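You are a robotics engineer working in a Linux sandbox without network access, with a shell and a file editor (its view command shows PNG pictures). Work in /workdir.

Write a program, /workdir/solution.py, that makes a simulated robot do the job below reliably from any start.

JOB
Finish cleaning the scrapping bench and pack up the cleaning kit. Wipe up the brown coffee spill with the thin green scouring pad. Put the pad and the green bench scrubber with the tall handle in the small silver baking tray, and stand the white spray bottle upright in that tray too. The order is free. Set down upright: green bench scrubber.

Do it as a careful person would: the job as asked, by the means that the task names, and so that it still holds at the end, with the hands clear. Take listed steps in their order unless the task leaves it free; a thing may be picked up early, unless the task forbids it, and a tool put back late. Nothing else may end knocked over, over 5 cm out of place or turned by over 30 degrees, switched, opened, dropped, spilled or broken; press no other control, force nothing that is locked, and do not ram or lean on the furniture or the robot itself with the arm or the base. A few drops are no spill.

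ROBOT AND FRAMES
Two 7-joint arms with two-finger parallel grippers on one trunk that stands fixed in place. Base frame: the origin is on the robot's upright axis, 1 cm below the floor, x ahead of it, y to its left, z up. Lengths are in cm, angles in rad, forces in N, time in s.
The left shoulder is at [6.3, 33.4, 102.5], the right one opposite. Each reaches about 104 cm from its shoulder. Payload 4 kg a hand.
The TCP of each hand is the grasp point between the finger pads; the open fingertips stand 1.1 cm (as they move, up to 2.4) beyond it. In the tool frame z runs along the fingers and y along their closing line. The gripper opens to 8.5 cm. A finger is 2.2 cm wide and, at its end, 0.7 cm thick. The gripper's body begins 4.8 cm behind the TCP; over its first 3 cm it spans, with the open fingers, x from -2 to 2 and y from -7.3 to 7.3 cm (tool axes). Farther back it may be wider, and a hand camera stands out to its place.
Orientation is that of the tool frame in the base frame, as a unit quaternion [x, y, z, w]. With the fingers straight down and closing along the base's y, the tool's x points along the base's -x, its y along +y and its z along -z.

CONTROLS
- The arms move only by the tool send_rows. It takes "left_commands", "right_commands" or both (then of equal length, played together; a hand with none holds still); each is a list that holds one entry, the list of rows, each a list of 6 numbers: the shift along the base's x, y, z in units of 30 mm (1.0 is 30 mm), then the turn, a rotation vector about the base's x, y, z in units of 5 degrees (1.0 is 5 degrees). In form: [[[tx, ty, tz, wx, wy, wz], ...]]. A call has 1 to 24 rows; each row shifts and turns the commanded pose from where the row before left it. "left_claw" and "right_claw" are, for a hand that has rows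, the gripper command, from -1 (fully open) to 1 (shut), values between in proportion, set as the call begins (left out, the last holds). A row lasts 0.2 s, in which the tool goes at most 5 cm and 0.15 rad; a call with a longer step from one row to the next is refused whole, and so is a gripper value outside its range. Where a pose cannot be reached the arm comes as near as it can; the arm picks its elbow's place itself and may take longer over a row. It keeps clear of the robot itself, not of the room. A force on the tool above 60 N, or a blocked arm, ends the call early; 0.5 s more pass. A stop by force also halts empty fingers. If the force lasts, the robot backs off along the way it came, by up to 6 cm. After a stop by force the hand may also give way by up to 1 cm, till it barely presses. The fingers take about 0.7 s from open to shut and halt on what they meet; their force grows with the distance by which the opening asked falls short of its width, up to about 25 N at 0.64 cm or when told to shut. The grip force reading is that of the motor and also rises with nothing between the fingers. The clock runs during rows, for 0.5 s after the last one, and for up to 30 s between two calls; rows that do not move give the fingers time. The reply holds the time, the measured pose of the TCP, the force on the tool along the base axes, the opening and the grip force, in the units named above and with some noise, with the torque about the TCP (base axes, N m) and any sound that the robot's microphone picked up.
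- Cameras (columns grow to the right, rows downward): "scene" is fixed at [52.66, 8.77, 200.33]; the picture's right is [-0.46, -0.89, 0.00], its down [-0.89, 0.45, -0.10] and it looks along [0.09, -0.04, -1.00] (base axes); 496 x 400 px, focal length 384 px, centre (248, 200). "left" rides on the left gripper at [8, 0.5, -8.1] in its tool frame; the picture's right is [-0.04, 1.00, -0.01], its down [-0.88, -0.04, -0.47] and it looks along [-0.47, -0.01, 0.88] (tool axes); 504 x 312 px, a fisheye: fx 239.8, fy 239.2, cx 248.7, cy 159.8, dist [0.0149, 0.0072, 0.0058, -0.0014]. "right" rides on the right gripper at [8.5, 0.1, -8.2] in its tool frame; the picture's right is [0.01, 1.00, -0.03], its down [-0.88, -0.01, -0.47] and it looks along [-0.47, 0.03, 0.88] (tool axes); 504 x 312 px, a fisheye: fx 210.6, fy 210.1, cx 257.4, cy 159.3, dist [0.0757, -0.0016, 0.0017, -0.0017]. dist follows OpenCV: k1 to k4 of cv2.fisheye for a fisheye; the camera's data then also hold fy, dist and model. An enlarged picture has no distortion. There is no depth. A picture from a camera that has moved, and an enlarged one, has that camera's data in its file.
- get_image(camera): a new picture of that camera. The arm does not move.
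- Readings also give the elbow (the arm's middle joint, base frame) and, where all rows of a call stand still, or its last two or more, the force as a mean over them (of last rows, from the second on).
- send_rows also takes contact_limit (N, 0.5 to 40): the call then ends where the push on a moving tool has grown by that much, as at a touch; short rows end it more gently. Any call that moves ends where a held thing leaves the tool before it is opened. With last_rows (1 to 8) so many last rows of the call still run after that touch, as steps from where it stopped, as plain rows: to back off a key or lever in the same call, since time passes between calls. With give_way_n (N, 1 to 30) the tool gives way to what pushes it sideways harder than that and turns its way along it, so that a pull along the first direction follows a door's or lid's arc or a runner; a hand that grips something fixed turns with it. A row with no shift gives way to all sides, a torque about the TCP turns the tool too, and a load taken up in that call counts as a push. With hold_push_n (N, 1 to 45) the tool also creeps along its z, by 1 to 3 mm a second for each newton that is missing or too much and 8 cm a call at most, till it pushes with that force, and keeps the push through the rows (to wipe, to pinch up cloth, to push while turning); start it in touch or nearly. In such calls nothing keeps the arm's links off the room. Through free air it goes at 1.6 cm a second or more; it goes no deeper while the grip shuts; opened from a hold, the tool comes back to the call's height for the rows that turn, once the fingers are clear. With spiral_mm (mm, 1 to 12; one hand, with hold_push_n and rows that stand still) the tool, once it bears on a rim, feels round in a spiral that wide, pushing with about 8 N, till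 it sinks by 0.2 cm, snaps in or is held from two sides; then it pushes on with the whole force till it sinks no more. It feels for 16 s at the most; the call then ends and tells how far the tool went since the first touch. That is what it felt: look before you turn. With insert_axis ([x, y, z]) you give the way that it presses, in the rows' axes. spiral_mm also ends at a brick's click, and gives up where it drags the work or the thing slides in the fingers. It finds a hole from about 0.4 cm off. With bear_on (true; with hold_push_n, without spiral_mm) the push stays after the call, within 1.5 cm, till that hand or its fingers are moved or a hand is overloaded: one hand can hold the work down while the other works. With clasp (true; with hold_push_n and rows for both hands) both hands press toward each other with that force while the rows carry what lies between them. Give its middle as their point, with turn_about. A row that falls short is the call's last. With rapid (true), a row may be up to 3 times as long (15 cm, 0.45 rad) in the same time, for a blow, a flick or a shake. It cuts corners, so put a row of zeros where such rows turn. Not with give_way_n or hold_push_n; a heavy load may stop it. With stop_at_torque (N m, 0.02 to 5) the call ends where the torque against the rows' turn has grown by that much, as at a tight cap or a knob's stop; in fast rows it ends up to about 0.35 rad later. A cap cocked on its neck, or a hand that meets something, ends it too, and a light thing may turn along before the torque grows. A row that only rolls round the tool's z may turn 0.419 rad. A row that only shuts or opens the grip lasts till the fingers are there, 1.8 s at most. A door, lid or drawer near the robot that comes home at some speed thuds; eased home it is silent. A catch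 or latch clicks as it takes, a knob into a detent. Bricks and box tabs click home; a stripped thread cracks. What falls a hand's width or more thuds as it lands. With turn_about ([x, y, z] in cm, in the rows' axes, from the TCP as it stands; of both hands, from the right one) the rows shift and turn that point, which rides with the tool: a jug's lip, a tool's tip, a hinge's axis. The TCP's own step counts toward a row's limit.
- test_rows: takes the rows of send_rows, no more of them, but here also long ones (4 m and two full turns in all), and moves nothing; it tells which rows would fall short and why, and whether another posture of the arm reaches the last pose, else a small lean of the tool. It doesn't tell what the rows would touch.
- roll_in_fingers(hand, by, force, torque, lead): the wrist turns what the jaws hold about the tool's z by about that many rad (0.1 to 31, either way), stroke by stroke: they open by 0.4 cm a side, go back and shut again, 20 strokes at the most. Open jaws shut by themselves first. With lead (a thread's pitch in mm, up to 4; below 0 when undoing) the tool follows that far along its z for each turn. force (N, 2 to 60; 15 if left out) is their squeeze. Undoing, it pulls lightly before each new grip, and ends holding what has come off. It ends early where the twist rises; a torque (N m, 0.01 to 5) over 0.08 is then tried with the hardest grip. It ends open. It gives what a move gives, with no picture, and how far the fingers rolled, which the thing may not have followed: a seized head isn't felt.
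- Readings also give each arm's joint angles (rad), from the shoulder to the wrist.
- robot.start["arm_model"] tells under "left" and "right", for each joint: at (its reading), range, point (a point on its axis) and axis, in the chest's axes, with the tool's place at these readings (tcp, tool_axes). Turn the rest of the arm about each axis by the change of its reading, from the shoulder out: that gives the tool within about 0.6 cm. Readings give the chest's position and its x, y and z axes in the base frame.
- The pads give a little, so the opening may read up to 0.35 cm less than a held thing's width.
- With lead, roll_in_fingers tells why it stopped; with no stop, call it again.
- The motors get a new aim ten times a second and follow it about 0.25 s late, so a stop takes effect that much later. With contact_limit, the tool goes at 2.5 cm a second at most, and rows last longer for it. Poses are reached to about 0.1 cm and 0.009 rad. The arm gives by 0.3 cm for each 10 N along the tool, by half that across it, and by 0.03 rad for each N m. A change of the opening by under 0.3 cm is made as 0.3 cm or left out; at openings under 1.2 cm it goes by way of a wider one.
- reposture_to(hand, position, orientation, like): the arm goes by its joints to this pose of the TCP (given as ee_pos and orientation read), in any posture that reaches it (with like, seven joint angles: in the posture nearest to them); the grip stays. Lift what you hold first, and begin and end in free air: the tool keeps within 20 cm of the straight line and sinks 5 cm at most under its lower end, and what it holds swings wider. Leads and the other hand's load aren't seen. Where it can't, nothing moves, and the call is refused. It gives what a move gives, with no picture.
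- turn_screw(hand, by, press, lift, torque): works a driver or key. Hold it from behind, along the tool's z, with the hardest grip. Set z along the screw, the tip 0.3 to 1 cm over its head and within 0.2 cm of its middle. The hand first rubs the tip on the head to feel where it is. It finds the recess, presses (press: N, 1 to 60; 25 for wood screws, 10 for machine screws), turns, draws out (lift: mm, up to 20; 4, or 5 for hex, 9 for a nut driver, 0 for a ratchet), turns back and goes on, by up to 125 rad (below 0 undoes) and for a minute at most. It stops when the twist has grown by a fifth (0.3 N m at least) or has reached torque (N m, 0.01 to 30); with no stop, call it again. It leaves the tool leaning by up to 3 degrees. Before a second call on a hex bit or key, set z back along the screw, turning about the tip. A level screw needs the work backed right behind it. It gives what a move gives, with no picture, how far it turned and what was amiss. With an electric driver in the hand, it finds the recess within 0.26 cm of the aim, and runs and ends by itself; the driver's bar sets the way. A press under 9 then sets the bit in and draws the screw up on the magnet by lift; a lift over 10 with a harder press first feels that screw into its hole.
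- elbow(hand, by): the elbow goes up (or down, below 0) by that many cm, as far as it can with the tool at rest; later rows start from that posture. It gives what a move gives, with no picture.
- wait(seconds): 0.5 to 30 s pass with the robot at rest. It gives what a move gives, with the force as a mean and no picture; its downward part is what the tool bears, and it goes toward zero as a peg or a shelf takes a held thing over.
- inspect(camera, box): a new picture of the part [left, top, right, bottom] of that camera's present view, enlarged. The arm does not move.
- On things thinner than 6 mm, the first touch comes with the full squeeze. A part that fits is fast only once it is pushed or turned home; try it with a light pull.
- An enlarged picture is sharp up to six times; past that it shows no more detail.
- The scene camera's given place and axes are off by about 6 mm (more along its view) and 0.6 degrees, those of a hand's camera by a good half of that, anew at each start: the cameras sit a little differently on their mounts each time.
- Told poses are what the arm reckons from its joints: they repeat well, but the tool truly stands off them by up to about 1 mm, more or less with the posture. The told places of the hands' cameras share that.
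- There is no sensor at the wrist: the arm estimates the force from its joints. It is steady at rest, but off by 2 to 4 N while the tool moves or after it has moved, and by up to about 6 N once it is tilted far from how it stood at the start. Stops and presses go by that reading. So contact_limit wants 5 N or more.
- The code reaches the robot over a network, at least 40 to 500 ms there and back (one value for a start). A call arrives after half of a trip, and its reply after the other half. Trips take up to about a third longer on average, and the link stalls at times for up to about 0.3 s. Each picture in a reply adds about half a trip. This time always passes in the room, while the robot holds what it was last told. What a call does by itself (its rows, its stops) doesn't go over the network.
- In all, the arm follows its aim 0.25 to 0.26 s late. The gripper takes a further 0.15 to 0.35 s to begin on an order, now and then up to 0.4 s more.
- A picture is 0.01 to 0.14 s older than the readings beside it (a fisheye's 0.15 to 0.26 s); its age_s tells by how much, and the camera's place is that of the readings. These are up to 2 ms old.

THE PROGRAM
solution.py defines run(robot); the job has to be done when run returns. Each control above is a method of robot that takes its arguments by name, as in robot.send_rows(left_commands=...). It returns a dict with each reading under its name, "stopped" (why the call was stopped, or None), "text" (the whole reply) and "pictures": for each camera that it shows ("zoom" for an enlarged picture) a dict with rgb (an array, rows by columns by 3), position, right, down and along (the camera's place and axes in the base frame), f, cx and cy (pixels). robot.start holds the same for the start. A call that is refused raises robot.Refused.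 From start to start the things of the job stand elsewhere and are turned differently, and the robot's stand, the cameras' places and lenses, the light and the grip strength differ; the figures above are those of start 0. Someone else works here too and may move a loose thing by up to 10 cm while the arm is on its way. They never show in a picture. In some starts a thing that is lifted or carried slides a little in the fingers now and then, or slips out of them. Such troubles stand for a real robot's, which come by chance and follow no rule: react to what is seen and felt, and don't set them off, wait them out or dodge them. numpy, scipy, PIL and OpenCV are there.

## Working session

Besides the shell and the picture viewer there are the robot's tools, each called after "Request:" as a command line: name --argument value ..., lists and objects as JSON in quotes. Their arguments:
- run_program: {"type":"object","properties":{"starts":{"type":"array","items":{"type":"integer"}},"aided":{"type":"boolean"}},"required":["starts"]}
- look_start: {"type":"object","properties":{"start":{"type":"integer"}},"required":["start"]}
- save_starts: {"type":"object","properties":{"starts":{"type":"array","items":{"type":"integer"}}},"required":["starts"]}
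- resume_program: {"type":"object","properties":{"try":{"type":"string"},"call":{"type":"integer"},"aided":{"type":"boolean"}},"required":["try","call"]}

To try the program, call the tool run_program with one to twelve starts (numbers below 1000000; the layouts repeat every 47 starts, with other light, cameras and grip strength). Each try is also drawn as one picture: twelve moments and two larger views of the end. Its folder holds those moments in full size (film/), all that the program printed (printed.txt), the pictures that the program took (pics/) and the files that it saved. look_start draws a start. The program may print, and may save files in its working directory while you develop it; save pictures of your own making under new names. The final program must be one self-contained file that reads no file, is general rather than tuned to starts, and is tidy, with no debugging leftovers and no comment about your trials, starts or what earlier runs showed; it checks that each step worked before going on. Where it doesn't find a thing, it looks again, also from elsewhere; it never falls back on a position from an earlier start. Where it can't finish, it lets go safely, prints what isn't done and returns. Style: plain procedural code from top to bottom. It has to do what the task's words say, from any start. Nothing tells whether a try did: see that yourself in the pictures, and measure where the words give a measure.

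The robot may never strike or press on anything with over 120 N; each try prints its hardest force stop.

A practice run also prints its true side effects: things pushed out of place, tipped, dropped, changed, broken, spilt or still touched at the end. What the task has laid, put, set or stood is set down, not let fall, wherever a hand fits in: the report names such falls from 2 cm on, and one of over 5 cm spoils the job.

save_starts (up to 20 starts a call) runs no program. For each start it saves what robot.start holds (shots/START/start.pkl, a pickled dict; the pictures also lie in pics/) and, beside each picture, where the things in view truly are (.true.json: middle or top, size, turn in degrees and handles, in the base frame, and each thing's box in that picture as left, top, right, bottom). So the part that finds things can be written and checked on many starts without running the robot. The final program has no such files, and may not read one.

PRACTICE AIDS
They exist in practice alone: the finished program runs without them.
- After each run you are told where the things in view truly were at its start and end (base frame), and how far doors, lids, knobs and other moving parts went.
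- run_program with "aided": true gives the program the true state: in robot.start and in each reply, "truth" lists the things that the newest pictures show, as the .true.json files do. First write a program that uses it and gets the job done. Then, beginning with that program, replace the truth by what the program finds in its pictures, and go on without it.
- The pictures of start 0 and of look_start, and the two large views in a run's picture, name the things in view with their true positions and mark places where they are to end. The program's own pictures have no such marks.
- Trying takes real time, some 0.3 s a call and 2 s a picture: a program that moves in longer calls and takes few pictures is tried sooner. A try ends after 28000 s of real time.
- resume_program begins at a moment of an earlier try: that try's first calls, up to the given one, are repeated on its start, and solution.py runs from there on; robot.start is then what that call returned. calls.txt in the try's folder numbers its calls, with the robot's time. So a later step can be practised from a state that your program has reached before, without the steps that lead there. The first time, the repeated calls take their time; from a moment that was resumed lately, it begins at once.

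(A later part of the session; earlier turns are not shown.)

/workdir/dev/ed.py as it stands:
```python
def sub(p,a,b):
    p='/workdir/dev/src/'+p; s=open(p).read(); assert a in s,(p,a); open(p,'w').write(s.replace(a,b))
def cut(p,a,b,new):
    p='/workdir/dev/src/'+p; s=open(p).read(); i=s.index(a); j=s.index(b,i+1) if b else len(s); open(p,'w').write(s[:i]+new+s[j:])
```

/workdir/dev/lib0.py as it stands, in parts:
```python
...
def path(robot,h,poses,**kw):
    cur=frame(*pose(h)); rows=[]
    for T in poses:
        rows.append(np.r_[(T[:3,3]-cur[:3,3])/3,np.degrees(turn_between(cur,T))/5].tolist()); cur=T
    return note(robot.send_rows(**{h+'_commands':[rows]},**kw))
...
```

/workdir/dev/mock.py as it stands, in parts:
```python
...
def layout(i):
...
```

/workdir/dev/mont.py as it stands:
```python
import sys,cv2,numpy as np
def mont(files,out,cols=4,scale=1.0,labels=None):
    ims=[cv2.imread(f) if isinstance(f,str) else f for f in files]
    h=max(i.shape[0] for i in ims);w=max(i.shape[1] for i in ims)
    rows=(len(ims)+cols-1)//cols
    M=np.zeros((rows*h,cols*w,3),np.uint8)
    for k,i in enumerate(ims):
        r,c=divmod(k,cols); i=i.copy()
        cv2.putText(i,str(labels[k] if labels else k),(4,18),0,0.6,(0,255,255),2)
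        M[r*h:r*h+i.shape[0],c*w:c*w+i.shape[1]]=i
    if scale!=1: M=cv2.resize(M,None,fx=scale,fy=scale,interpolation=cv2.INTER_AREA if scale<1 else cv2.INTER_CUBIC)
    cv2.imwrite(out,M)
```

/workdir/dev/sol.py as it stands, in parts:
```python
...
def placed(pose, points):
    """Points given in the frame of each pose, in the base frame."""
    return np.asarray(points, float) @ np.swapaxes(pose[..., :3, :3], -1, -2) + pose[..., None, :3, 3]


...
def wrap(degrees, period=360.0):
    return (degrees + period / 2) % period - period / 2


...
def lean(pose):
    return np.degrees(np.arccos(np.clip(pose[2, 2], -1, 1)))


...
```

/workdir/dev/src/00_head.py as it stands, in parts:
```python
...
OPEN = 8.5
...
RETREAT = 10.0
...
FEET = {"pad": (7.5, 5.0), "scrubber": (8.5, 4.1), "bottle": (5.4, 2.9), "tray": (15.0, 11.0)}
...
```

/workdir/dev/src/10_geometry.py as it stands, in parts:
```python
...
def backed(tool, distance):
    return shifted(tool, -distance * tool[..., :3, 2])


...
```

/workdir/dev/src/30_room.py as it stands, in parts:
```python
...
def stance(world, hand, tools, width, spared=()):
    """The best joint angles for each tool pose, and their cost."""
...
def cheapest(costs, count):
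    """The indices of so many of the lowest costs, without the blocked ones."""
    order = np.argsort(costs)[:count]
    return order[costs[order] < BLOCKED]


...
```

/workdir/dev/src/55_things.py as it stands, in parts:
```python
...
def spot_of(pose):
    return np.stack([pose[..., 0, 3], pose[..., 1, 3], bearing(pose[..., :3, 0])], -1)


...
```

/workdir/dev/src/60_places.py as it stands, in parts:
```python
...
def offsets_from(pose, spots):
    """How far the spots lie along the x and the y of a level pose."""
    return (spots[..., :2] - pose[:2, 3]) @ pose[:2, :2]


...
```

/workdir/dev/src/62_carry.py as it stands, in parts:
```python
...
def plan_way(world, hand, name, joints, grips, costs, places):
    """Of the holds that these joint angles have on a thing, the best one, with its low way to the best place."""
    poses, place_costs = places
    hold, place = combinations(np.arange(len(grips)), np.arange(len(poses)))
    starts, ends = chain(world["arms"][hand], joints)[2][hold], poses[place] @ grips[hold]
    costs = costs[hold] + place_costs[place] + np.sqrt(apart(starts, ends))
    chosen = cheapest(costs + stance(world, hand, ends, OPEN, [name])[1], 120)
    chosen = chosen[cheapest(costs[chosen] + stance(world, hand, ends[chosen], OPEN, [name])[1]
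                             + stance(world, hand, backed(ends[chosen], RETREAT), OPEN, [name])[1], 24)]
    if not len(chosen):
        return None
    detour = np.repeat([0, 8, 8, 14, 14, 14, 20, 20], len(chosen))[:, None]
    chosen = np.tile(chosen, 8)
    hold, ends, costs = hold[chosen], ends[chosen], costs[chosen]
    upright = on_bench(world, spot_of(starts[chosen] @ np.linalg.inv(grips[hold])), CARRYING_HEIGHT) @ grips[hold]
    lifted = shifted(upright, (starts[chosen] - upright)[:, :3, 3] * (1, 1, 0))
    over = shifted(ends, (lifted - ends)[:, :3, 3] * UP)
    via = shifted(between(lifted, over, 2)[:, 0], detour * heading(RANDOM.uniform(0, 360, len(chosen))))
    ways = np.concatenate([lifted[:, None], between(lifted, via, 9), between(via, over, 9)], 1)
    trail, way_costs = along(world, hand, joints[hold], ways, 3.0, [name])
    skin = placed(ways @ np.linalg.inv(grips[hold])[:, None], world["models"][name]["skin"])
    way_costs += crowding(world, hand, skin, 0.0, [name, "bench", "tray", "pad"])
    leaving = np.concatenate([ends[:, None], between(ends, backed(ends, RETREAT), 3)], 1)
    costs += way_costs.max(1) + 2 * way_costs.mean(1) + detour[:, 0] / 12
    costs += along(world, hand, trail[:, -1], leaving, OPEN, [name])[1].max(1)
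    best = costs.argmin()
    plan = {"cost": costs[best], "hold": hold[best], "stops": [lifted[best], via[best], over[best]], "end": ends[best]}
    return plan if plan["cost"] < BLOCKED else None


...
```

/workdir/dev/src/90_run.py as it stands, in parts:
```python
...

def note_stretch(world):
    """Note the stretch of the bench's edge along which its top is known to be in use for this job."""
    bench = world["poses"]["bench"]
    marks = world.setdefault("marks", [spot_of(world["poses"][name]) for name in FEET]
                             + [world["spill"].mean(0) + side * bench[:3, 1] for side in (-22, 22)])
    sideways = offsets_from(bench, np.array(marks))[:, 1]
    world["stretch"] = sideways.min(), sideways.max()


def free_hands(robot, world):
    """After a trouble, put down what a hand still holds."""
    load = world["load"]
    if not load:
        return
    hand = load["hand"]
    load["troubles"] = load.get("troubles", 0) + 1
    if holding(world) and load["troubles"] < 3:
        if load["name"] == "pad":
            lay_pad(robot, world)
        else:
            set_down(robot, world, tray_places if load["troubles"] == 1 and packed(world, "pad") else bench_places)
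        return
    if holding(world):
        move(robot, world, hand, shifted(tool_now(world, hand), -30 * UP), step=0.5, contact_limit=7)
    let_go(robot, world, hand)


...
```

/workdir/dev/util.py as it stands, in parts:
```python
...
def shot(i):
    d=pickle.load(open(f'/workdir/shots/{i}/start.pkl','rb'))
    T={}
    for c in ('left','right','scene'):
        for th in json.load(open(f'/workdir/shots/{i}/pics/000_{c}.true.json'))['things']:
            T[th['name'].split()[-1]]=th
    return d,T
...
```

```bash
cd /workdir/dev && nproc && python - <<'E'
from ed import *
cut('90_run.py','def note_stretch','def free_hands','''def note_stretch(world):
    """Note the stretch of the bench's edge along which its top is known to be in use for this job."""
    bench = world["poses"]["bench"]
    if "marks" not in world:
        world["marks"] = np.array([spot_of(world["poses"][name]) for name in FEET]
                                  + [world["spill"].mean(0) + side * bench[:3, 1] for side in (-22, 22)])
    sideways = offsets_from(bench, world["marks"])[:, 1]
    world["stretch"] = sideways.min(), sideways.max()


''')
sub('62_carry.py','''    chosen = cheapest(costs + stance(world, hand, ends, OPEN, [name])[1], 120)
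    chosen = chosen[cheapest(costs[chosen] + stance(world, hand, ends[chosen], OPEN, [name])[1]
                             + stance(world, hand, backed(ends[chosen], RETREAT), OPEN, [name])[1], 24)]
''','''    rough = costs + stance(world, hand, ends, OPEN, [name])[1]
    chosen = cheapest(rough, 120)
    chosen = chosen[cheapest(rough[chosen] + stance(world, hand, backed(ends[chosen], RETREAT), OPEN, [name])[1], 24)]
''')
E
OMP_NUM_THREADS=1 python -c "
import mock
for i in range(30): mock.layout(i)
"; time (for r in "range(0,30,2)" "range(1,30,2)"; do OMP_NUM_THREADS=1 timeout 550 python mock.py "$r" > m_$RANDOM.txt 2>&1 & sleep 1; done; wait); cat m_*.txt | sort -n; rm m_*.txt
```

```text
2
0/0 t263 cpu6 pics71 drag78 gap1.4  | pad:l bot:l7 scr:l Done
1/0 t310 cpu8 pics91 drag76 gap1.4 scr0.6 | pad:l bot:l90 scr:l scr:l Done
2/0 t284 cpu6 pics68 drag66 gap1.4  | pad:l bot:l150 scr:l Done
3/0 t282 cpu6 pics69 drag71 gap1.4  | pad:r bot:r22 scr:r Done
4/0 t260 cpu6 pics72 drag73 gap1.4 bot0.8 | pad:l bot:r142 Trouble: no hand can take the scrubber Trouble: no hand can take the scrubber scr:l Done
5/0 t259 cpu6 pics68 drag80 gap1.4  | pad:l bot:l89 scr:l Done
6/0 t286 cpu6 pics76 drag87 gap1.4 LIMIT0.0 | pad:l bot:l157 scr:l Done
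7/0 t248 cpu5 pics66 drag63 gap1.4  | pad:l bot:l134 scr:l Done
8/0 t268 cpu6 pics66 drag64 gap1.4 bot-0.0 | pad:r bot:r172 scr:l Done
9/0 t237 cpu5 pics66 drag59 gap1.4  | pad:l bot:l22 scr:r Done
10/0 t285 cpu7 pics88 drag60 gap1.4  | pad:l bot:r22 Trouble: there is no way to carry the bottle Trouble: there is no way to carry the bottle bot:r15 scr:r Done
11/0 t276 cpu6 pics68 drag91 gap1.4 bot0.3 | pad:r bot:r22 scr:r Done
12/0 t111 cpu6 pics62 drag67 gap-60.9  | Trouble: there is no place to slide the pad to Trouble: there is no place to slide the pad to Trouble: there is no place to slide the pad to Trouble: there is no place to slide the pad to Trouble: there is no place to slide the pad to Trouble: there is no place to slide the pad to Trouble: there is no place to slide the pad to Trouble: there is no place to slide the pad to Trouble: there is no place to slide the pad to
13/0 t261 cpu6 pics71 drag74 gap1.4  | pad:l bot:r0 scr:r Done
14/0 t469 cpu16 pics206 drag70 gap1.4 bot0.7 | pad:l bot:l82 scr:r scr:r scr:r scr:r scr:r scr:r scr:r
15/0 t256 cpu9 pics96 drag86 gap-37.3  | pad:r scr:r Trouble: no hand can take the bottle Trouble: no hand can take the bottle Trouble: no hand can take the bottle Trouble: no hand can take the bottle Trouble: no hand can take the bottle Trouble: no hand can take the bottle Trouble: no hand can take the bottle
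16/0 t278 cpu6 pics68 drag75 gap1.4 bot0.5 | pad:r bot:r179 scr:r Done
17/0 t263 cpu6 pics72 drag68 gap1.4 bot0.0 | pad:l bot:l0 Trouble: no clear way for the left arm scr:l Done
18/0 t242 cpu6 pics66 drag68 gap1.4  | pad:l bot:l82 scr:r Done
19/0 t266 cpu6 pics68 drag77 gap1.4 slide1.0 | pad:l bot:r142 scr:r Done
20/0 t239 cpu5 pics66 drag65 gap1.4  | pad:l bot:l172 scr:l Done
21/0 t324 cpu8 pics87 drag85 gap1.4 bot1.0 slide0.8 | pad:l bot:r142 scr:r scr:r Done
22/0 t289 cpu7 pics88 drag70 gap1.4  | pad:l bot:l112 scr:r scr:r Done
23/0 t279 cpu6 pics68 drag81 gap1.4  | pad:r bot:r127 scr:r Done
24/0 t261 cpu6 pics71 drag73 gap1.4  | pad:l bot:r135 scr:l Done
25/0 t281 cpu6 pics73 drag90 gap1.4  | pad:l bot:r97 scr:l Done
26/0 t296 cpu6 pics76 drag91 gap1.4  | pad:l bot:r157 scr:l Done
27/0 t330 cpu8 pics92 drag87 gap1.4 bot0.9 | pad:l bot:r142 scr:l scr:r Done
28/0 t285 cpu6 pics74 drag89 gap1.4  | pad:l bot:r22 scr:l Done
29/0 t250 cpu6 pics68 drag68 gap1.4  | pad:l bot:l127 scr:r Done
real	1m41.997s
user	3m12.383s
sys	0m3.688s
```

```bash
cd /workdir/dev && cat util.py && df -h /workdir | tail -1 && ls ../runs ../runs/013 ../runs/013/* | head -60 && python - <<'E'
import util as U
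s,T=U.shot(0)
import pprint; pprint.pprint(T,width=200)
E
```

```text
import json,pickle,cv2,numpy as np,glob,os
from mont import mont
def shot(i):
    d=pickle.load(open(f'/workdir/shots/{i}/start.pkl','rb'))
    T={}
    for c in ('left','right','scene'):
        for th in json.load(open(f'/workdir/shots/{i}/pics/000_{c}.true.json'))['things']:
            T[th['name'].split()[-1]]=th
    return d,T
def loadpic(path):
    j=json.load(open(path[:-4]+'.json'))
    p={k:(np.array(v) if isinstance(v,list) else v) for k,v in j.items()}
    p['rgb']=cv2.imread(path)[:,:,::-1].copy()
    return p
def project(p,P):
    d=np.asarray(P,float)-p['position']
    x,y,z=d@p['right'],d@p['down'],d@p['along']
    if p.get('model')=='fisheye':
        r=np.hypot(x,y)+1e-9; th=np.arctan2(r,z); k=p['dist']
        td=th*(1+k[0]*th**2+k[1]*th**4+k[2]*th**6+k[3]*th**8)
        return np.stack([p['cx']+p['f']*td*x/r,p['cy']+p['fy']*td*y/r],-1)
    z=np.maximum(z,1e-3)
    return np.stack([p['cx']+p['f']*x/z,p['cy']+p.get('fy',p['f'])*y/z],-1)
def ortho(p,z,xr=(0,125),yr=(-120,90),res=0.45):
    xs=np.arange(xr[1],xr[0],-res);ys=np.arange(yr[1],yr[0],-res)
    X,Y=np.meshgrid(xs,ys,indexing='ij')
    uv=project(p,np.stack([X,Y,np.full_like(X,z)],-1)).astype(np.float32)
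    return cv2.remap(p['rgb'],uv[...,0],uv[...,1],cv2.INTER_LINEAR)
def ray(p,uv):
    uv=np.asarray(uv,float)
    x=(uv[...,0]-p['cx'])/p['f'];y=(uv[...,1]-p['cy'])/p.get('fy',p['f'])
    if p.get('model')=='fisheye':
        td=np.hypot(x,y)+1e-9;th=td.copy();k=p['dist']
        for _ in range(20): th=td/(1+k[0]*th**2+k[1]*th**4+k[2]*th**6+k[3]*th**8)
        x,y,z=np.sin(th)*x/td,np.sin(th)*y/td,np.cos(th)
    else: z=np.ones_like(x)
    d=x[...,None]*p['right']+y[...,None]*p['down']+z[...,None]*p['along']
    return d/np.linalg.norm(d,axis=-1,keepdims=True)
def tri(obs):
    A=np.zeros((3,3));b=np.zeros(3)
    for p,uv in obs:
        d=ray(p,uv);M=np.eye(3)-np.outer(d,d);A+=M;b+=M@p['position']
    return np.linalg.solve(A,b)
def plane(p,o,ex,ey,xr,yr,res):
    xs=np.arange(xr[0],xr[1],res);ys=np.arange(yr[1],yr[0],-res)
    X,Y=np.meshgrid(xs,ys)
    uv=project(p,np.asarray(o)+X[...,None]*np.asarray(ex)+Y[...,None]*np.asarray(ey)).astype(np.float32)-0.5
    im=cv2.remap(p['rgb'],uv[...,0],uv[...,1],cv2.INTER_CUBIC)[:,:,::-1].copy()
    return im
def grid(im,xr,yr,res,step=1):
    o=im.copy()
    for x in range(int(np.ceil(xr[0])),int(xr[1])+1,step):
        u=int(round((x-xr[0])/res)); cv2.line(o,(u,0),(u,im.shape[0]),(255,0,0) if x%5 else (0,0,255),1); cv2.putText(im,str(x),(u+1,im.shape[0]-3),0,0.35,(0,255,255))
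    for y in range(int(np.ceil(yr[0])),int(yr[1])+1,step):
        v=int(round((yr[1]-y)/res)); cv2.line(o,(0,v),(im.shape[1],v),(255,0,0) if y%5 else (0,0,255),1); cv2.putText(im,str(y),(1,v-1),0,0.35,(0,255,255))
    return cv2.addWeighted(im,.75,o,.25,0)
def truepose(T,n):
    from scipy.spatial.transform import Rotation as Rot
    t=T[n];F=np.eye(4);F[:3,:3]=Rot.from_euler('z',t['yaw'],degrees=True).as_matrix()
    F[:3,3]=t['centre'][:2]+[t['foot_top_z'][0]+(0.13 if n=='scrubber' else 0)]
    if n=='bottle': F[:3,3]+=0.3*F[:3,0]
    return F
SURV=[0,1,3,8,9,10,12,14,16,19,21,28]
def survey(i):
    d=pickle.load(open(f'/workdir/runs/013_start{i}/survey.pkl','rb')); s,T=shot(i)
    for k,v in d['truth'].items():
        if k not in T or 'foot_top_z' not in T[k]: T[k]=v
    return d,s,T
/dev/vda        252G  1.6G   80G   2% /
../runs:
003_start0
004_start4
005_start4
006_start4
007_start4
008_start4
009_start4
010_start4
011_start4
012_start4
013_start0
013_start1
013_start10
013_start12
013_start14
013_start16
013_start19
013_start21
013_start28
013_start3
013_start8
013_start9
{'bottle': {'box': [287, 33, 330, 106], 'centre': [83.4, -25.4, 106.4], 'foot_top_z': [92.9, 119.9], 'name': 'sanitiser bottle', 'size': [11.1, 5.8, 27.0], 'tilt': 0, 'yaw': -67.0},
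 'pad': {'box': [219, 90, 262, 146], 'centre': [84.2, -5.9, 93.4], 'foot_top_z': [93.0, 93.9], 'name': 'scouring pad', 'size': [15.0, 10.0, 0.9], 'tilt': 0, 'yaw': 164.0},
 'scrubber': {'box': [145, 100, 207, 142], 'centre': [90.3, 11.6, 103.1], 'foot_top_z': [92.8, 113.4], 'name': 'bench scrubber', 'size': [17.0, 8.2, 20.6], 'tilt': 0, 'yaw': 59.0},
 'tray': {'box': [109, 174, 240, 301], 'centre': [62.2, 25.4, 93.9], 'foot_top_z': [92.9, 94.9], 'name': 'baking tray', 'size': [30.0, 22.0, 2.0], 'tilt': 0, 'yaw': 24.0}}ls: cannot access '../runs/013': No such file or directory
ls: cannot access '../runs/013/*': No such file or directory
```

```bash
cd /workdir/dev && cat > wrap.py <<'E'


# ================================================================ DEV WRAPPER (logging only)
import pickle as _pk, traceback as _tb
_run = run
_D = {"truth": {}, "log": [], "shots": [], "world": None, "t": 0.0, "pics": [], "calls": 0}
def _log(*a):
    _D["log"].append("%4d %6.1f " % (_D["calls"], _D["t"]) + " ".join(str(x) for x in a))
def _f(v, p=1): return "[" + " ".join("%.*f" % (p, x) for x in np.ravel(v)) + "]"
def _err(name, pose):
    t = _D["truth"].get(name)
    if not t or "yaw" not in t: return "no truth"
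    h = {"pad": 0.45, "tray": 1.0, "scrubber": 10.2, "bottle": 13.5}[name]
    c = placed(pose, [(-0.3 if name == "bottle" else 0, 0, h)])[0]
    return "err %s yaw %.1f lean %.1f/%s" % (_f(c - t["centre"]), wrap(spot_of(pose)[2] - t["yaw"], 180 if name in ("pad", "tray") else 360), lean(pose), t.get("tilt"))
class _R:
    def __init__(s, r): s.r = r; s.start = r.start; s.Refused = r.Refused; s.note(r.start)
    def note(s, rep):
        for t in rep.get("truth", []) or []:
            n = t["name"].split()[-1]
            if "centre" in t: _D["truth"][n] = t
        _D["t"] = rep.get("t", _D["t"])
    def __getattr__(s, k):
        def f(**kw):
            _D["calls"] += 1
            try: rep = getattr(s.r, k)(**kw)
            except s.Refused as e:
                _log("REFUSED", k, e); raise
            s.note(rep)
            if k in ("get_image", "inspect"):
                for c, p in rep["pictures"].items():
                    _D["pics"].append((kw["camera"], {**p, "rgb": cv2.imencode(".png", p["rgb"])[1]}))
            else:
                h = kw.get("hand") or ("left" if "left_commands" in kw else "right")
                extra = {a: round(b, 2) for a, b in kw.items() if isinstance(b, (int, float))}
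                _log(" ", k[:4], h[0], len(kw.get(h + "_commands", [[]])[0]) or "", _f(rep[h + "_ee_pos"]), "F" + _f(rep[h + "_contact_force"], 0), "w%.2f" % rep[h + "_width"], extra or "", (rep["stopped"] or "")[:60])
            return rep
        return f
def _wrap(name, after=None):
    g = globals()[name]
    def f(*a, **kw):
        if after is None: _log(name, *[x if isinstance(x, str) else x.__name__ for x in a if isinstance(x, str) or type(x) is type(_log)])
        out = g(*a, **kw)
        if after: after(out, *a)
        return out
    f.__name__ = name
    globals()[name] = f
def _state(w): return _pk.loads(_pk.dumps({k: ({a: b for a, b in v.items() if a != "pictures"} if k == "readings" else v) for k, v in w.items() if k != "models"}))
def _views(out, robot, w, *a):
    _D["shots"].append({"world": _state(w), "pics": _D["pics"], "truth": dict(_D["truth"]), "t": _D["t"], "call": _D["calls"]}); _D["pics"] = []
    _log("views #%d" % (len(_D["shots"]) - 1), len(out))
def _fit(out, *a): _D.setdefault("fits", []).append(out)
def _loc(out, w, name, views, *a):
    fits = _D.pop("fits", [])
    m = "m%.2f" % max(fits, key=lambda x: x["evidence"])["match"] if fits else ""
    _log("   ", name, "OK" if out else "NOT FOUND", m, *([_f(spot_of(w["poses"][name])), _err(name, w["poses"][name])] if name in w["poses"] else []))
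def _locl(out, w, views, *a): _loc(out, w, w["load"]["name"], views)
for _n in ("wipe_spill", "pack_pad", "pinch_pad", "lay_pad", "pick_up", "set_down", "press_pad", "drag", "slide_pad", "survey", "let_go", "stand_up"):
    if _n in globals(): _wrap(_n)
_wrap("take_views", _views); _wrap("fit", _fit); _wrap("locate", _loc); _wrap("locate_load", _locl)
_print = print
def print(*a):
    _log("PRINT", *a); _print("%.0f" % _D["t"], *a)
def run(robot):
    t0 = time.process_time()
    try: _run(_R(robot))
    except Exception:
        _log(_tb.format_exc()); _print(_tb.format_exc()[-700:])
    finally:
        _print("t %.0f cpu %.0f" % (_D["t"], time.process_time() - t0))
        open("log.txt", "w").write("\n".join(_D["log"]) + "\n"); _pk.dump(_D["shots"], open("shots.pkl", "wb"))
E
cat > build.sh <<'E'
#!/bin/sh
cd /workdir/dev
cat src/*.py > sol.py
if [ "$1" = dev ]; then cat sol.py wrap.py > ../solution.py; else cp sol.py ../solution.py; fi
python -c "import sys; sys.path.insert(0,'/workdir'); import solution"
E
chmod +x build.sh && ./build.sh dev
```

```text
(no output)
```

Request:
run_program --starts '[0,2,3,5]' --aided true

```text
start 0: the program ran to its end; ended at 461 s after 302 calls; force stops 0; side effects: none; picture: runs/014_start0/film.png
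truly, at the start (base frame, cm): scouring pad middle [84.2, -5.9, 93.4], turned 164.0 degrees; baking tray middle [62.2, 25.4, 93.9], turned 24.0 degrees; bench scrubber middle [90.3, 11.6, 103.1], turned 59.0 degrees; sanitiser bottle middle [83.4, -25.4, 106.4], turned -67.0 degrees
truly, at the end (base frame, cm): scouring pad middle [65.0, 30.8, 93.8], turned -153.0 degrees; baking tray middle [62.4, 25.4, 93.9], turned 24.0 degrees; bench scrubber middle [90.3, 11.6, 103.1], turned 59.0 degrees; sanitiser bottle middle [85.1, -26.9, 106.4], turned -68.0 degrees; sanitiser bottle trigger middle [83.7, -23.5, 115.5], turned to -0.0 degrees (shut 0.0, open 20.0)
truly, parts that move: sanitiser bottle trigger turns from 0 (shut) to 20 (open) degrees: -0 at the start, -0 to -0 on the way, -0 at the end; mug cupboard right door turns from 0 (shut) to 105 (open) degrees: 0 at the start, 0 to 0 on the way, 0 at the end
163 Trouble: the pad is out of sight
163 Trouble: the pad is out of sight
163 Trouble: the pad is out of sight
198 Trouble: it found no way there; nothing moved
239 Trouble: there is no way to carry the bottle
239 Trouble: there is no way to carry the bottle
239 Trouble: there is no way to carry the bottle
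278 Trouble: it found no way there; nothing moved
300 Trouble: it found no way there; nothing moved
361 Trouble: the bottle does not come down on its place
364 Trouble: there is no way to carry the bottle
364 Trouble: there is no way to carry the bottle
432 Trouble: there is no way to carry the bottle
432 Trouble: there is no way to carry the bottle
432 Trouble: there is no way to carry the bottle
460 Not done: the bottle does not stand in the tray
460 Not done: the scrubber does not stand in the tray
t 460 cpu 68

start 2: the program ran to its end; ended at 489 s after 269 calls; force stops 0; side effects: none; picture: runs/014_start2/film.png
truly, at the start (base frame, cm): scouring pad middle [80.4, 4.0, 92.1], turned -27.0 degrees; baking tray middle [62.3, 27.5, 92.6], turned 82.0 degrees; bench scrubber middle [92.8, 32.4, 101.8], turned 111.0 degrees; sanitiser bottle middle [89.2, -22.2, 105.1], turned 157.0 degrees
truly, at the end (base frame, cm): scouring pad middle [68.2, 31.7, 92.4], turned 79.0 degrees; baking tray middle [62.3, 27.5, 92.6], turned 82.0 degrees; bench scrubber middle [61.2, 19.7, 102.2], turned 173.0 degrees; sanitiser bottle middle [60.1, 34.4, 105.5], turned -94.0 degrees; sanitiser bottle trigger middle [60.3, 38.0, 114.5], turned to -0.0 degrees (shut 0.0, open 20.0)
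truly, parts that move: mug cupboard right door turns from 0 (shut) to 105 (open) degrees: 0 at the start, 0 to 0 on the way, 0 at the end; cloth cupboard right door turns from 0 (shut) to 105 (open) degrees: 0 at the start, 0 to 0 on the way, 0 at the end; sanitiser bottle trigger turns from 0 (shut) to 20 (open) degrees: -0 at the start, -0 to -0 on the way, -0 at the end
193 Trouble: it found no way there; nothing moved
204 Trouble: it found no way there; nothing moved
214 Trouble: it found no way there; nothing moved
222 Trouble: it found no way there; nothing moved
280 Trouble: it found no way there; nothing moved
488 Done: the spill is wiped up and the kit stands in the tray.
t 488 cpu 46

start 3: the program ran to its end; ended at 442 s after 296 calls; force stops 0; side effects: none; picture: runs/014_start3/film.png
truly, at the start (base frame, cm): scouring pad middle [49.1, -73.5, 92.1], turned -89.0 degrees; baking tray middle [63.8, -29.0, 92.6], turned 155.0 degrees; bench scrubber middle [93.1, -36.6, 101.8], turned -20.0 degrees; sanitiser bottle middle [59.6, -86.2, 105.1], turned -33.0 degrees
truly, at the end (base frame, cm): scouring pad middle [69.6, -27.3, 92.4], turned -26.0 degrees; baking tray middle [64.4, -28.9, 92.6], turned 154.0 degrees; bench scrubber middle [56.5, -25.6, 102.2], turned 68.0 degrees; sanitiser bottle middle [67.3, -37.1, 105.5], turned -25.0 degrees; sanitiser bottle trigger middle [64.0, -35.6, 114.5], turned to -0.0 degrees (shut 0.0, open 20.0)
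truly, parts that move: sanitiser bottle trigger turns from 0 (shut) to 20 (open) degrees: -0 at the start, -0 to -0 on the way, -0 at the end; cloth cupboard right door turns from 0 (shut) to 105 (open) degrees: 10 at the start, 10 to 10 on the way, 10 at the end; rinse tap lever turns from 0 (shut) to 60 (open) degrees: -0 at the start, -0 to -0 on the way, -0 at the end
188 Trouble: the pad is out of sight
188 Trouble: the pad is out of sight
188 Trouble: the pad is out of sight
317 Trouble: there is no way to carry the scrubber
317 Trouble: there is no way to carry the scrubber
379 Trouble: the scrubber is out of sight
379 Trouble: the scrubber is out of sight
379 Trouble: the scrubber is out of sight
442 Done: the spill is wiped up and the kit stands in the tray.
t 442 cpu 59

start 5: the program ran to its end; ended at 1919 s after 1114 calls; force stops 0; side effects: scouring pad tipped; scouring pad on the floor; scouring pad was dropped, not set down; scouring pad was let fall 86 cm into its place; picture: runs/014_start5/film.png
truly, at the start (base frame, cm): scouring pad middle [73.4, -19.8, 93.3], turned -134.0 degrees; baking tray middle [57.8, 11.0, 93.9], turned -166.0 degrees; bench scrubber middle [89.7, 29.9, 103.0], turned -32.0 degrees; sanitiser bottle middle [75.9, -39.0, 106.4], turned 31.0 degrees
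truly, at the end (base frame, cm): 
truly, parts that move: sanitiser bottle trigger turns from 0 (shut) to 20 (open) degrees: -0 at the start, -0 to -0 on the way, -0 at the end; cloth cupboard right door turns from 0 (shut) to 105 (open) degrees: 0 at the start, 0 to 0 on the way, 0 at the end
315 Trouble: the pad is out of sight
337 Trouble: no clear way for the right arm
416 Trouble: not found: pad
478 Trouble: the pad is out of sight
555 Trouble: the pad is out of sight
564 Trouble: it found no way there; nothing moved
635 Trouble: the pad is out of sight
1301 Trouble: the pad does not follow the fingers
1359 Trouble: not found: pad
1398 Trouble: it found no way there; nothing moved
1471 Trouble: not found: pad
1529 Trouble: not found: pad
1586 Trouble: not found: pad
1642 Trouble: not found: pad
1698 Trouble: not found: pad
1754 Trouble: not found: pad
1807 Trouble: not found: pad
1861 Trouble: not found: pad
1919 Trouble: not found: pad
1919 Not done: the pad does not stand in the tray
1919 Not done: the bottle does not stand in the tray
1919 Not done: the scrubber does not stand in the tray
t 1919 cpu 271
```

```bash
cd /workdir/runs && cut -c1-150 014_start0/log.txt | head -230
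```

```text
   1    4.5   repo r  [49.0 -30.9 127.2] F[0 -0 -1] w8.52  
   2    8.8   repo l  [48.2 35.4 126.7] F[-1 1 -1] w8.52  
   2    8.8 survey
   3    9.6   repo l  [48.2 35.3 126.7] F[-1 1 -1] w8.52  
   6    9.6 views #0 3
   6    9.6     pad OK m0.80 [84.2 -5.5 -16.2] err [-0.0 0.4 -0.2] yaw -0.2 lean 0.0/0
   6    9.6     scrubber OK m0.64 [90.5 11.9 58.8] err [0.2 0.3 -0.3] yaw -0.2 lean 0.0/0
   6    9.6     bottle OK m0.63 [83.8 -25.3 -67.3] err [0.3 0.4 -0.5] yaw -0.3 lean 0.0/0
   6    9.6     tray OK  [62.9 26.1 24.0] err [0.7 0.7 -0.5] yaw 0.0 lean 0.0/0
   6    9.6 wipe_spill
   6    9.6 slide_pad over_spill
   6    9.6 drag
   6    9.6 press_pad
   7   13.7   send r 1 [49.0 -30.9 127.2] F[1 -1 -1] w8.00 {'right_claw': -0.88} 
   8   14.5   repo l  [48.2 35.3 126.7] F[-1 1 -1] w8.52  
   9   16.6   repo r  [36.6 -14.1 106.5] F[0 -2 -0] w8.00  
  10   19.1   repo r  [39.3 4.4 106.2] F[0 -1 1] w8.04  
  11   22.5   repo r  [84.3 -5.6 99.3] F[1 -2 -0] w8.04  
  14   22.5 views #1 3
  14   22.5     pad OK m0.75 [84.5 -5.6 -16.3] err [0.3 0.3 -0.4] yaw -0.3 lean 0.0/0
  14   22.5     scrubber OK m0.63 [90.6 11.9 58.8] err [0.3 0.3 -0.5] yaw -0.2 lean 0.0/0
  14   22.5     bottle OK m0.57 [83.7 -25.4 -67.4] err [0.2 0.3 -0.4] yaw -0.4 lean 0.0/0
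  14   22.5     tray OK  [62.9 25.9 24.5] err [0.7 0.5 -0.4] yaw 0.5 lean 0.0/0
  15   26.5   send r 5 [84.5 -5.6 96.4] F[0 -2 -0] w8.04  
  16   29.0   send r 10 [84.6 -5.6 95.4] F[0 -0 2] w8.04 {'contact_limit': 6} stopped in row 9 (right hand): the force on the tool changed
  17   34.4   send r 24 [77.8 -6.0 95.4] F[2 -0 3] w8.04  
  18   39.8   send r 24 [71.2 -6.8 95.4] F[2 -2 2] w8.04  
  19   45.2   send r 24 [65.7 -10.4 95.3] F[3 0 4] w8.04  
  20   46.8   send r 5 [64.6 -11.3 95.4] F[2 0 3] w8.04  
  22   46.8 views #2 2
  22   46.8     pad OK m0.79 [65.4 -11.2 164.1] err [0.3 0.4 -0.4] yaw 0.1 lean 0.0/0
  22   46.8 drag
  23   53.2   send r 24 [59.4 -14.9 95.3] F[3 0 4] w8.04  
  24   55.2   send r 7 [57.9 -16.0 95.3] F[2 1 4] w8.04  
  26   55.2 views #3 2
  26   55.2     pad OK m0.76 [58.8 -15.9 165.5] err [0.3 0.3 -0.4] yaw 0.5 lean 0.0/0
  26   55.2 drag
  27   61.5   send r 24 [58.6 -18.3 95.3] F[-1 -1 4] w8.08  
  28   66.9   send r 24 [55.8 -13.6 95.3] F[2 -2 4] w8.08  
  29   67.7   send r 1 [55.6 -13.5 95.3] F[2 -2 4] w8.08  
  31   67.7 views #4 2
  31   67.7     pad OK m0.76 [56.5 -13.3 165.2] err [0.2 0.3 -0.4] yaw 0.2 lean 0.0/0
  31   67.7 drag
  32   74.0   send r 24 [59.2 -14.9 95.4] F[2 -2 3] w8.04  
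  33   79.4   send r 24 [58.7 -16.2 95.3] F[-2 -1 4] w8.08  
  34   81.4   send r 7 [60.6 -16.7 95.3] F[-0 -1 3] w8.04  
  36   81.4 views #5 2
  36   81.4     pad OK m0.73 [61.0 -16.3 165.4] err [0.3 0.3 -0.4] yaw 0.4 lean 0.0/0
  36   81.4 slide_pad edge_places
  36   81.4 drag
  37   88.2   send r 24 [55.2 -20.1 95.4] F[3 -1 3] w8.04  
  38   93.6   send r 24 [49.7 -23.7 95.4] F[3 0 3] w8.04  
  39   98.4   send r 21 [44.5 -25.9 95.3] F[3 0 3] w8.04  
  41   98.4 views #6 2
  41   98.4     pad OK m0.65 [45.5 -25.5 152.0] err [0.3 0.2 -0.4] yaw -0.0 lean 0.0/0
  41   98.4 drag
  41   98.4 press_pad
  42  100.9   send r 4 [44.4 -26.0 99.3] F[1 -1 -0] w8.04  
  43  101.8   repo l  [48.2 35.3 126.7] F[-0 2 -1] w8.52  
  44  106.5   repo r  [45.4 -25.4 98.5] F[0 -0 0] w8.04  
  47  106.5 views #7 3
  47  106.5     pad OK m0.70 [45.2 -25.5 -28.4] err [0.2 0.1 -0.4] yaw -0.4 lean 0.0/0
  47  106.5     scrubber OK m0.65 [90.7 11.7 58.8] err [0.4 0.1 -0.3] yaw -0.2 lean 0.0/0
  47  106.5     bottle OK m0.61 [83.9 -25.6 -67.5] err [0.3 0.0 -0.3] yaw -0.5 lean 0.0/0
  47  106.5     tray OK  [62.7 25.7 23.5] err [0.5 0.3 -0.3] yaw -0.5 lean 0.0/0
  48  110.3   send r 4 [45.3 -25.6 96.1] F[1 -1 1] w8.04  
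  49  112.5   send r 10 [45.2 -25.5 95.0] F[-0 -1 3] w8.04 {'contact_limit': 6} stopped in row 8 (right hand): the force on the tool changed
  50  113.9   send r 4 [44.5 -25.6 95.0] F[2 -1 3] w8.04  
  52  113.9 views #8 2
  52  113.9     pad OK m0.70 [44.4 -25.4 148.4] err [0.2 0.2 -0.2] yaw 0.4 lean 0.0/0
  53  116.2   send r 4 [44.4 -25.6 98.9] F[0 -0 0] w8.04  
  54  120.6   repo r  [48.9 -30.9 127.3] F[1 -2 0] w8.04  
  55  121.4   repo l  [48.2 35.3 126.7] F[0 2 -0] w8.52  
  55  121.4 survey
  56  122.2   repo r  [48.9 -30.9 127.3] F[1 -2 0] w8.04  
  57  123.0   repo l  [48.2 35.3 126.7] F[0 2 -0] w8.52  
  60  123.0 views #9 3
  60  123.0     pad OK m0.73 [44.4 -25.6 -31.3] err [0.2 0.0 -0.3] yaw 0.7 lean 0.0/0
  60  123.0     scrubber OK m0.65 [90.6 11.7 58.8] err [0.3 0.1 -0.3] yaw -0.2 lean 0.0/0
  60  123.0     bottle OK m0.63 [83.8 -25.6 -67.3] err [0.3 0.1 -0.2] yaw -0.3 lean 0.0/0
  60  123.0     tray OK  [62.6 25.6 24.0] err [0.4 0.2 -0.3] yaw 0.0 lean 0.0/0
  60  123.0 pack_pad
  60  123.0 slide_pad edge_places
  60  123.0 pinch_pad
  61  127.7   send l 1 [48.2 35.3 126.7] F[0 2 -0] w3.80 {'left_claw': 0.11} 
  62  128.5   repo r  [48.9 -30.9 127.3] F[2 -2 0] w8.04  
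  63  132.0   repo l  [57.6 8.8 108.7] F[-1 2 -1] w3.80  
  64  137.9   repo l  [36.2 -6.0 135.3] F[-1 2 -1] w3.80  
  65  141.5   repo l  [32.9 -18.6 93.1] F[-1 2 0] w3.80  
  68  141.5 views #10 3
  68  141.5     pad OK m0.60 [44.2 -25.6 148.4] err [0.0 0.0 -0.1] yaw 0.4 lean 0.0/0
  69  144.2   send l 5 [36.6 -20.9 93.3] F[-2 2 -1] w3.80  
  70  145.8   send l 5 [38.6 -22.1 93.3] F[-1 2 -1] w3.80 {'contact_limit': 9} 
  71  147.4   send l 1 [38.6 -22.1 93.3] F[-1 3 -1] w0.48 {'left_claw': 1.0} 
  72  149.8   send l 9 [38.5 -22.1 102.3] F[-2 3 -1] w0.44  
  73  151.0   send l 3 [42.0 -24.2 103.3] F[-2 2 -0] w0.44  
  73  151.0 lay_pad
  76  151.0 views #11 3
  76  151.0     pad OK m0.64 [47.7 -27.6 -31.7] err [0.1 0.1 -0.3] yaw 0.3 lean 1.0/0
  76  151.0     scrubber OK m0.62 [90.4 11.7 58.9] err [0.1 0.1 -0.1] yaw -0.1 lean 0.0/0
  76  151.0     bottle OK m0.66 [83.5 -25.6 -67.2] err [0.0 0.1 0.0] yaw -0.2 lean 0.0/0
  76  151.0     tray OK  [62.4 25.6 24.5] err [0.2 0.2 0.0] yaw 0.5 lean 0.0/0
  77  156.2   repo l  [52.4 -1.1 121.5] F[-1 1 0] w0.44  
  78  160.3   repo l  [46.6 -1.0 127.1] F[-2 2 -1] w0.44  
  79  163.2   repo l  [64.0 30.2 108.2] F[-2 1 -0] w0.44  
  82  163.2 views #12 3
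  82  163.2     pad NOT FOUND m0.21 [67.3 31.8 24.7] err [-0.1 -0.1 -0.3] yaw -4.3 lean 49.5/50
  82  163.2     scrubber OK m0.62 [90.3 11.7 58.9] err [-0.0 0.1 0.0] yaw -0.1 lean 0.0/0
  82  163.2     bottle OK m0.69 [83.6 -25.6 -67.1] err [0.1 0.1 -0.0] yaw -0.1 lean 0.0/0
  82  163.2     tray OK  [62.3 25.6 23.5] err [0.1 0.2 0.0] yaw -0.5 lean 0.0/0
  82  163.2 PRINT Trouble: the pad is out of sight
  82  163.2 lay_pad
  85  163.2 views #13 3
  85  163.2     pad NOT FOUND m0.21 [67.3 31.8 24.7] err [-0.1 -0.1 -0.3] yaw -4.3 lean 49.5/50
  85  163.2     scrubber OK m0.62 [90.3 11.7 58.9] err [-0.0 0.1 0.0] yaw -0.1 lean 0.0/0
  85  163.2     bottle OK m0.68 [83.6 -25.6 -67.0] err [0.1 0.1 -0.0] yaw -0.0 lean 0.0/0
  85  163.2     tray OK  [62.3 25.6 23.5] err [0.1 0.2 -0.0] yaw -0.5 lean 0.0/0
  85  163.2 PRINT Trouble: the pad is out of sight
  85  163.2 lay_pad
  88  163.2 views #14 3
  88  163.2     pad NOT FOUND m0.25 [67.3 31.8 24.7] err [-0.1 -0.1 -0.3] yaw -4.3 lean 49.5/50
  88  163.2     scrubber OK m0.62 [90.3 11.7 58.9] err [-0.0 0.1 0.0] yaw -0.1 lean 0.0/0
  88  163.2     bottle OK m0.68 [83.6 -25.6 -67.1] err [0.1 0.1 -0.0] yaw -0.1 lean 0.0/0
  88  163.2     tray OK  [62.3 25.7 23.5] err [0.1 0.3 -0.0] yaw -0.5 lean 0.0/0
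  88  163.2 PRINT Trouble: the pad is out of sight
  89  172.2   send l 24 [63.9 30.1 104.1] F[-3 1 2] w0.48 {'contact_limit': 7} stopped in row 11 (left hand): the force on the tool changed
  89  172.2 let_go left
  90  173.4   send l 1 [63.9 30.1 104.0] F[-2 -0 1] w2.48 {'left_claw': 0.42} 
  91  175.2   send l 1 [63.9 30.1 104.1] F[-2 -0 1] w8.48 {'left_claw': -1.0} 
  92  177.2   send l 7 [58.0 27.5 111.7] F[-2 -0 -0] w8.48  
  93  180.3   repo l  [33.6 55.8 114.3] F[-2 0 0] w8.48  
  94  182.3   repo l  [39.1 47.4 115.0] F[-0 3 -2] w8.48  
  95  185.2   repo l  [48.2 35.3 126.7] F[-0 3 -2] w8.48  
  96  186.1   repo r  [48.9 -30.9 127.3] F[1 -2 1] w8.04  
  96  186.1 survey
  97  186.9   repo r  [48.9 -30.9 127.3] F[1 -2 1] w8.04  
 100  186.9 views #15 3
 100  186.9     pad OK m0.61 [64.9 30.8 27.1] err [-0.1 0.0 -0.1] yaw 0.1 lean 0.0/0
 100  186.9     scrubber OK m0.64 [90.2 11.7 59.0] err [-0.1 0.1 0.0] yaw 0.0 lean 0.0/0
 100  186.9     bottle OK m0.63 [83.5 -25.6 -67.2] err [0.0 0.1 -0.0] yaw -0.2 lean 0.0/0
 100  186.9     tray OK  [62.4 25.5 24.0] err [-0.0 0.1 0.0] yaw 0.0 lean 0.0/0
 100  186.9 pick_up bottle tray_places
 101  190.5   repo r  [48.9 -30.9 127.3] F[1 -2 1] w8.04  
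 102  193.0   repo l  [53.7 31.8 114.2] F[-0 3 -0] w8.48  
 103  195.4   repo l  [62.3 25.3 117.7] F[-2 1 1] w8.48  
 104  198.2   repo l  [62.5 -10.4 122.3] F[-2 2 -0] w8.48  
 105  198.2 REFUSED reposture_to it found no way there; nothing moved
 105  198.2 PRINT Trouble: it found no way there; nothing moved
 106  201.7   repo l  [61.6 21.6 111.3] F[-2 2 -2] w8.48  
 107  205.1   repo l  [48.2 35.3 126.6] F[-1 2 -1] w8.48  
 108  205.9   repo r  [48.9 -30.9 127.3] F[1 -1 1] w8.04  
 108  205.9 survey
 109  206.7   repo r  [48.9 -30.9 127.3] F[1 -1 1] w8.04  
 112  206.7 views #16 3
 112  206.7     pad OK m0.62 [64.9 30.9 27.1] err [-0.1 0.1 -0.1] yaw 0.1 lean 0.0/0
 112  206.7     scrubber OK m0.66 [90.2 11.7 59.0] err [-0.1 0.1 0.0] yaw 0.0 lean 0.0/0
 112  206.7     bottle OK m0.65 [83.5 -25.6 -67.4] err [0.0 0.1 0.0] yaw -0.4 lean 0.0/0
 112  206.7     tray OK  [62.4 25.5 24.5] err [-0.0 0.1 0.0] yaw 0.5 lean 0.0/0
 112  206.7 pick_up bottle tray_places
 113  210.2   repo r  [48.9 -30.9 127.3] F[1 -1 1] w8.04  
 114  213.8   repo l  [43.2 0.4 109.2] F[-0 2 -0] w8.48  
 115  217.4   repo l  [75.8 -9.9 128.6] F[-2 2 -2] w8.48  
 116  220.7   repo l  [78.4 -13.0 108.5] F[-1 2 -1] w8.48  
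 119  220.7 views #17 3
 119  220.7     bottle OK m0.61 [83.4 -25.6 -67.1] err [-0.1 0.1 0.1] yaw -0.1 lean 0.0/0
 119  220.7     pad OK m0.68 [65.0 30.9 27.2] err [-0.0 0.1 -0.0] yaw 0.2 lean 0.0/0
 119  220.7     scrubber OK m0.62 [90.1 11.7 59.1] err [-0.2 0.1 0.1] yaw 0.1 lean 0.0/0
 119  220.7     tray NOT FOUND  [62.4 25.5 24.5] err [-0.0 0.1 0.0] yaw 0.5 lean 0.0/0
 120  224.7   send l 6 [81.1 -20.4 109.6] F[1 3 -1] w8.48  
 122  224.7 views #18 2
 122  224.7     bottle OK m0.59 [83.4 -25.6 -67.4] err [-0.1 0.1 0.1] yaw -0.4 lean 0.0/0
 123  227.1   send l 4 [83.1 -24.9 110.4] F[-0 3 -1] w8.48  
 125  227.1 views #19 2
 125  227.1     bottle OK m0.65 [83.4 -25.5 -66.9] err [-0.1 0.2 0.1] yaw 0.1 lean 0.0/0
 126  229.7   send l 1 [83.2 -24.9 110.5] F[-0 3 -1] w3.44 {'left_claw': 1.0} 
 127  232.0   send l 6 [83.5 -25.1 110.6] F[-2 3 -4] w3.44  stopped in row 6 (left hand): the arm was blocked; the comma
 127  232.0 set_down tray_places
 130  232.0 views #20 3
 130  232.0     bottle OK m0.58 [84.2 -25.4 -67.5] err [0.2 0.1 0.0] yaw -0.5 lean 1.4/1
 130  232.0     pad OK m0.68 [65.0 31.0 -152.9] err [-0.0 0.2 -0.0] yaw 0.1 lean 0.0/0
 130  232.0     scrubber OK m0.63 [90.1 11.7 59.0] err [-0.2 0.1 0.1] yaw 0.0 lean 0.0/0
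 130  232.0     tray NOT FOUND  [62.4 25.5 24.5] err [-0.0 0.1 0.0] yaw 0.5 lean 0.0/0
 131  235.5   send l 2 [83.9 -25.2 110.7] F[-2 3 -4] w3.44  stopped in row 2 (left hand): the arm was blocked; the comma
 134  235.5 views #21 3
 134  235.5     bottle OK m0.58 [83.8 -25.5 -67.3] err [0.1 0.1 -0.0] yaw -0.3 lean 1.8/3
 134  235.5     pad OK m0.66 [65.0 31.0 27.0] err [-0.0 0.2 -0.0] yaw -0.0 lean 0.0/0
 134  235.5     scrubber OK m0.63 [90.1 11.7 58.9] err [-0.2 0.1 0.1] yaw -0.1 lean 0.0/0
 134  235.5     tray NOT FOUND  [62.4 25.5 24.5] err [-0.0 0.1 0.0] yaw 0.5 lean 0.0/0
 135  239.0   send l 2 [84.2 -25.4 110.7] F[-2 4 -4] w3.44  stopped in row 2 (left hand): the arm was blocked; the comma
 138  239.0 views #22 3
 138  239.0     bottle OK m0.59 [84.0 -25.6 -67.9] err [0.1 0.1 0.1] yaw -0.9 lean 2.5/4
 138  239.0     pad OK m0.68 [65.0 30.9 27.0] err [0.0 0.1 -0.0] yaw 0.0 lean 0.0/0
 138  239.0     scrubber OK m0.63 [90.2 11.7 58.9] err [-0.1 0.1 0.1] yaw -0.1 lean 0.0/0
 138  239.0     tray NOT FOUND  [62.4 25.5 24.5] err [-0.0 0.1 0.0] yaw 0.5 lean 0.0/0
 138  239.0 PRINT Trouble: there is no way to carry the bottle
 138  239.0 set_down tray_places
 141  239.0 views #23 3
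 141  239.0     bottle OK m0.60 [83.9 -25.5 -67.8] err [0.1 0.1 0.0] yaw -0.8 lean 2.7/4
 141  239.0     pad OK m0.67 [65.1 30.9 27.0] err [0.1 0.1 -0.0] yaw 0.0 lean 0.0/0
 141  239.0     scrubber OK m0.63 [90.2 11.7 58.9] err [-0.1 0.1 0.1] yaw -0.1 lean 0.0/0
 141  239.0     tray NOT FOUND  [62.4 25.5 24.5] err [-0.0 0.1 0.0] yaw 0.5 lean 0.0/0
 141  239.0 PRINT Trouble: there is no way to carry the bottle
 141  239.0 set_down bench_places
 144  239.0 views #24 3
 144  239.0     bottle OK m0.58 [84.0 -25.6 -67.8] err [0.1 0.1 0.1] yaw -0.8 lean 2.4/4
 144  239.0     pad OK m0.66 [65.1 30.9 -153.1] err [0.1 0.1 -0.0] yaw -0.1 lean 0.0/0
 144  239.0     scrubber OK m0.64 [90.2 11.7 58.8] err [-0.1 0.1 0.1] yaw -0.2 lean 0.0/0
 144  239.0     tray NOT FOUND  [62.4 25.5 24.5] err [-0.0 0.1 0.0] yaw 0.5 lean 0.0/0
 144  239.0 PRINT Trouble: there is no way to carry the bottle
 145  246.2   send l 24 [84.2 -25.3 110.7] F[-1 4 -0] w3.44 {'contact_limit': 7} stopped in row 4 (left hand): the force on the tool changed 
 145  246.2 let_go left
 146  247.4   send l 1 [84.2 -25.4 110.7] F[-1 2 -1] w5.48 {'left_claw': -0.28} 
 147  248.8   send l 1 [84.2 -25.4 110.7] F[-1 2 -1] w8.52 {'left_claw': -1.0} 
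 148  250.8   send l 7 [80.4 -16.2 109.8] F[-1 2 -2] w8.52  
 149  255.5   repo l  [71.3 9.2 128.3] F[-0 0 -0] w8.52  
 150  258.1   repo l  [67.4 56.0 119.9] F[-1 -1 1] w8.52  
 151  260.8   repo l  [41.0 75.5 114.3] F[0 0 1] w8.52  
 152  264.6   repo l  [48.2 35.3 126.7] F[-1 3 -2] w8.52  
 153  265.6   repo r  [48.9 -30.9 127.3] F[2 -1 -0] w8.04  
 153  265.6 survey
 154  266.4   repo r  [48.9 -30.9 127.3] F[2 -1 -0] w8.04  
 157  266.4 views #25 3
 157  266.4     pad OK m0.62 [64.9 30.9 27.1] err [-0.1 0.1 -0.0] yaw 0.1 lean 0.0/0
 157  266.4     scrubber OK m0.64 [90.2 11.7 58.9] err [-0.1 0.1 0.1] yaw -0.1 lean 0.0/0
 157  266.4     bottle OK m0.62 [83.4 -25.7 -67.4] err [-0.1 0.1 0.1] yaw -0.4 lean 0.0/0
 157  266.4     tray OK  [62.3 25.6 24.5] err [-0.1 0.2 0.1] yaw 0.5 lean 0.0/0
 157  266.4 pick_up bottle tray_places
 158  270.1   repo r  [48.9 -30.9 127.3] F[2 -2 -0] w8.04  
 159  273.9   repo l  [51.3 71.0 109.8] F[-2 -0 0] w8.52  
 160  277.7   repo l  [70.4 3.8 125.9] F[-1 2 -1] w8.52  
```

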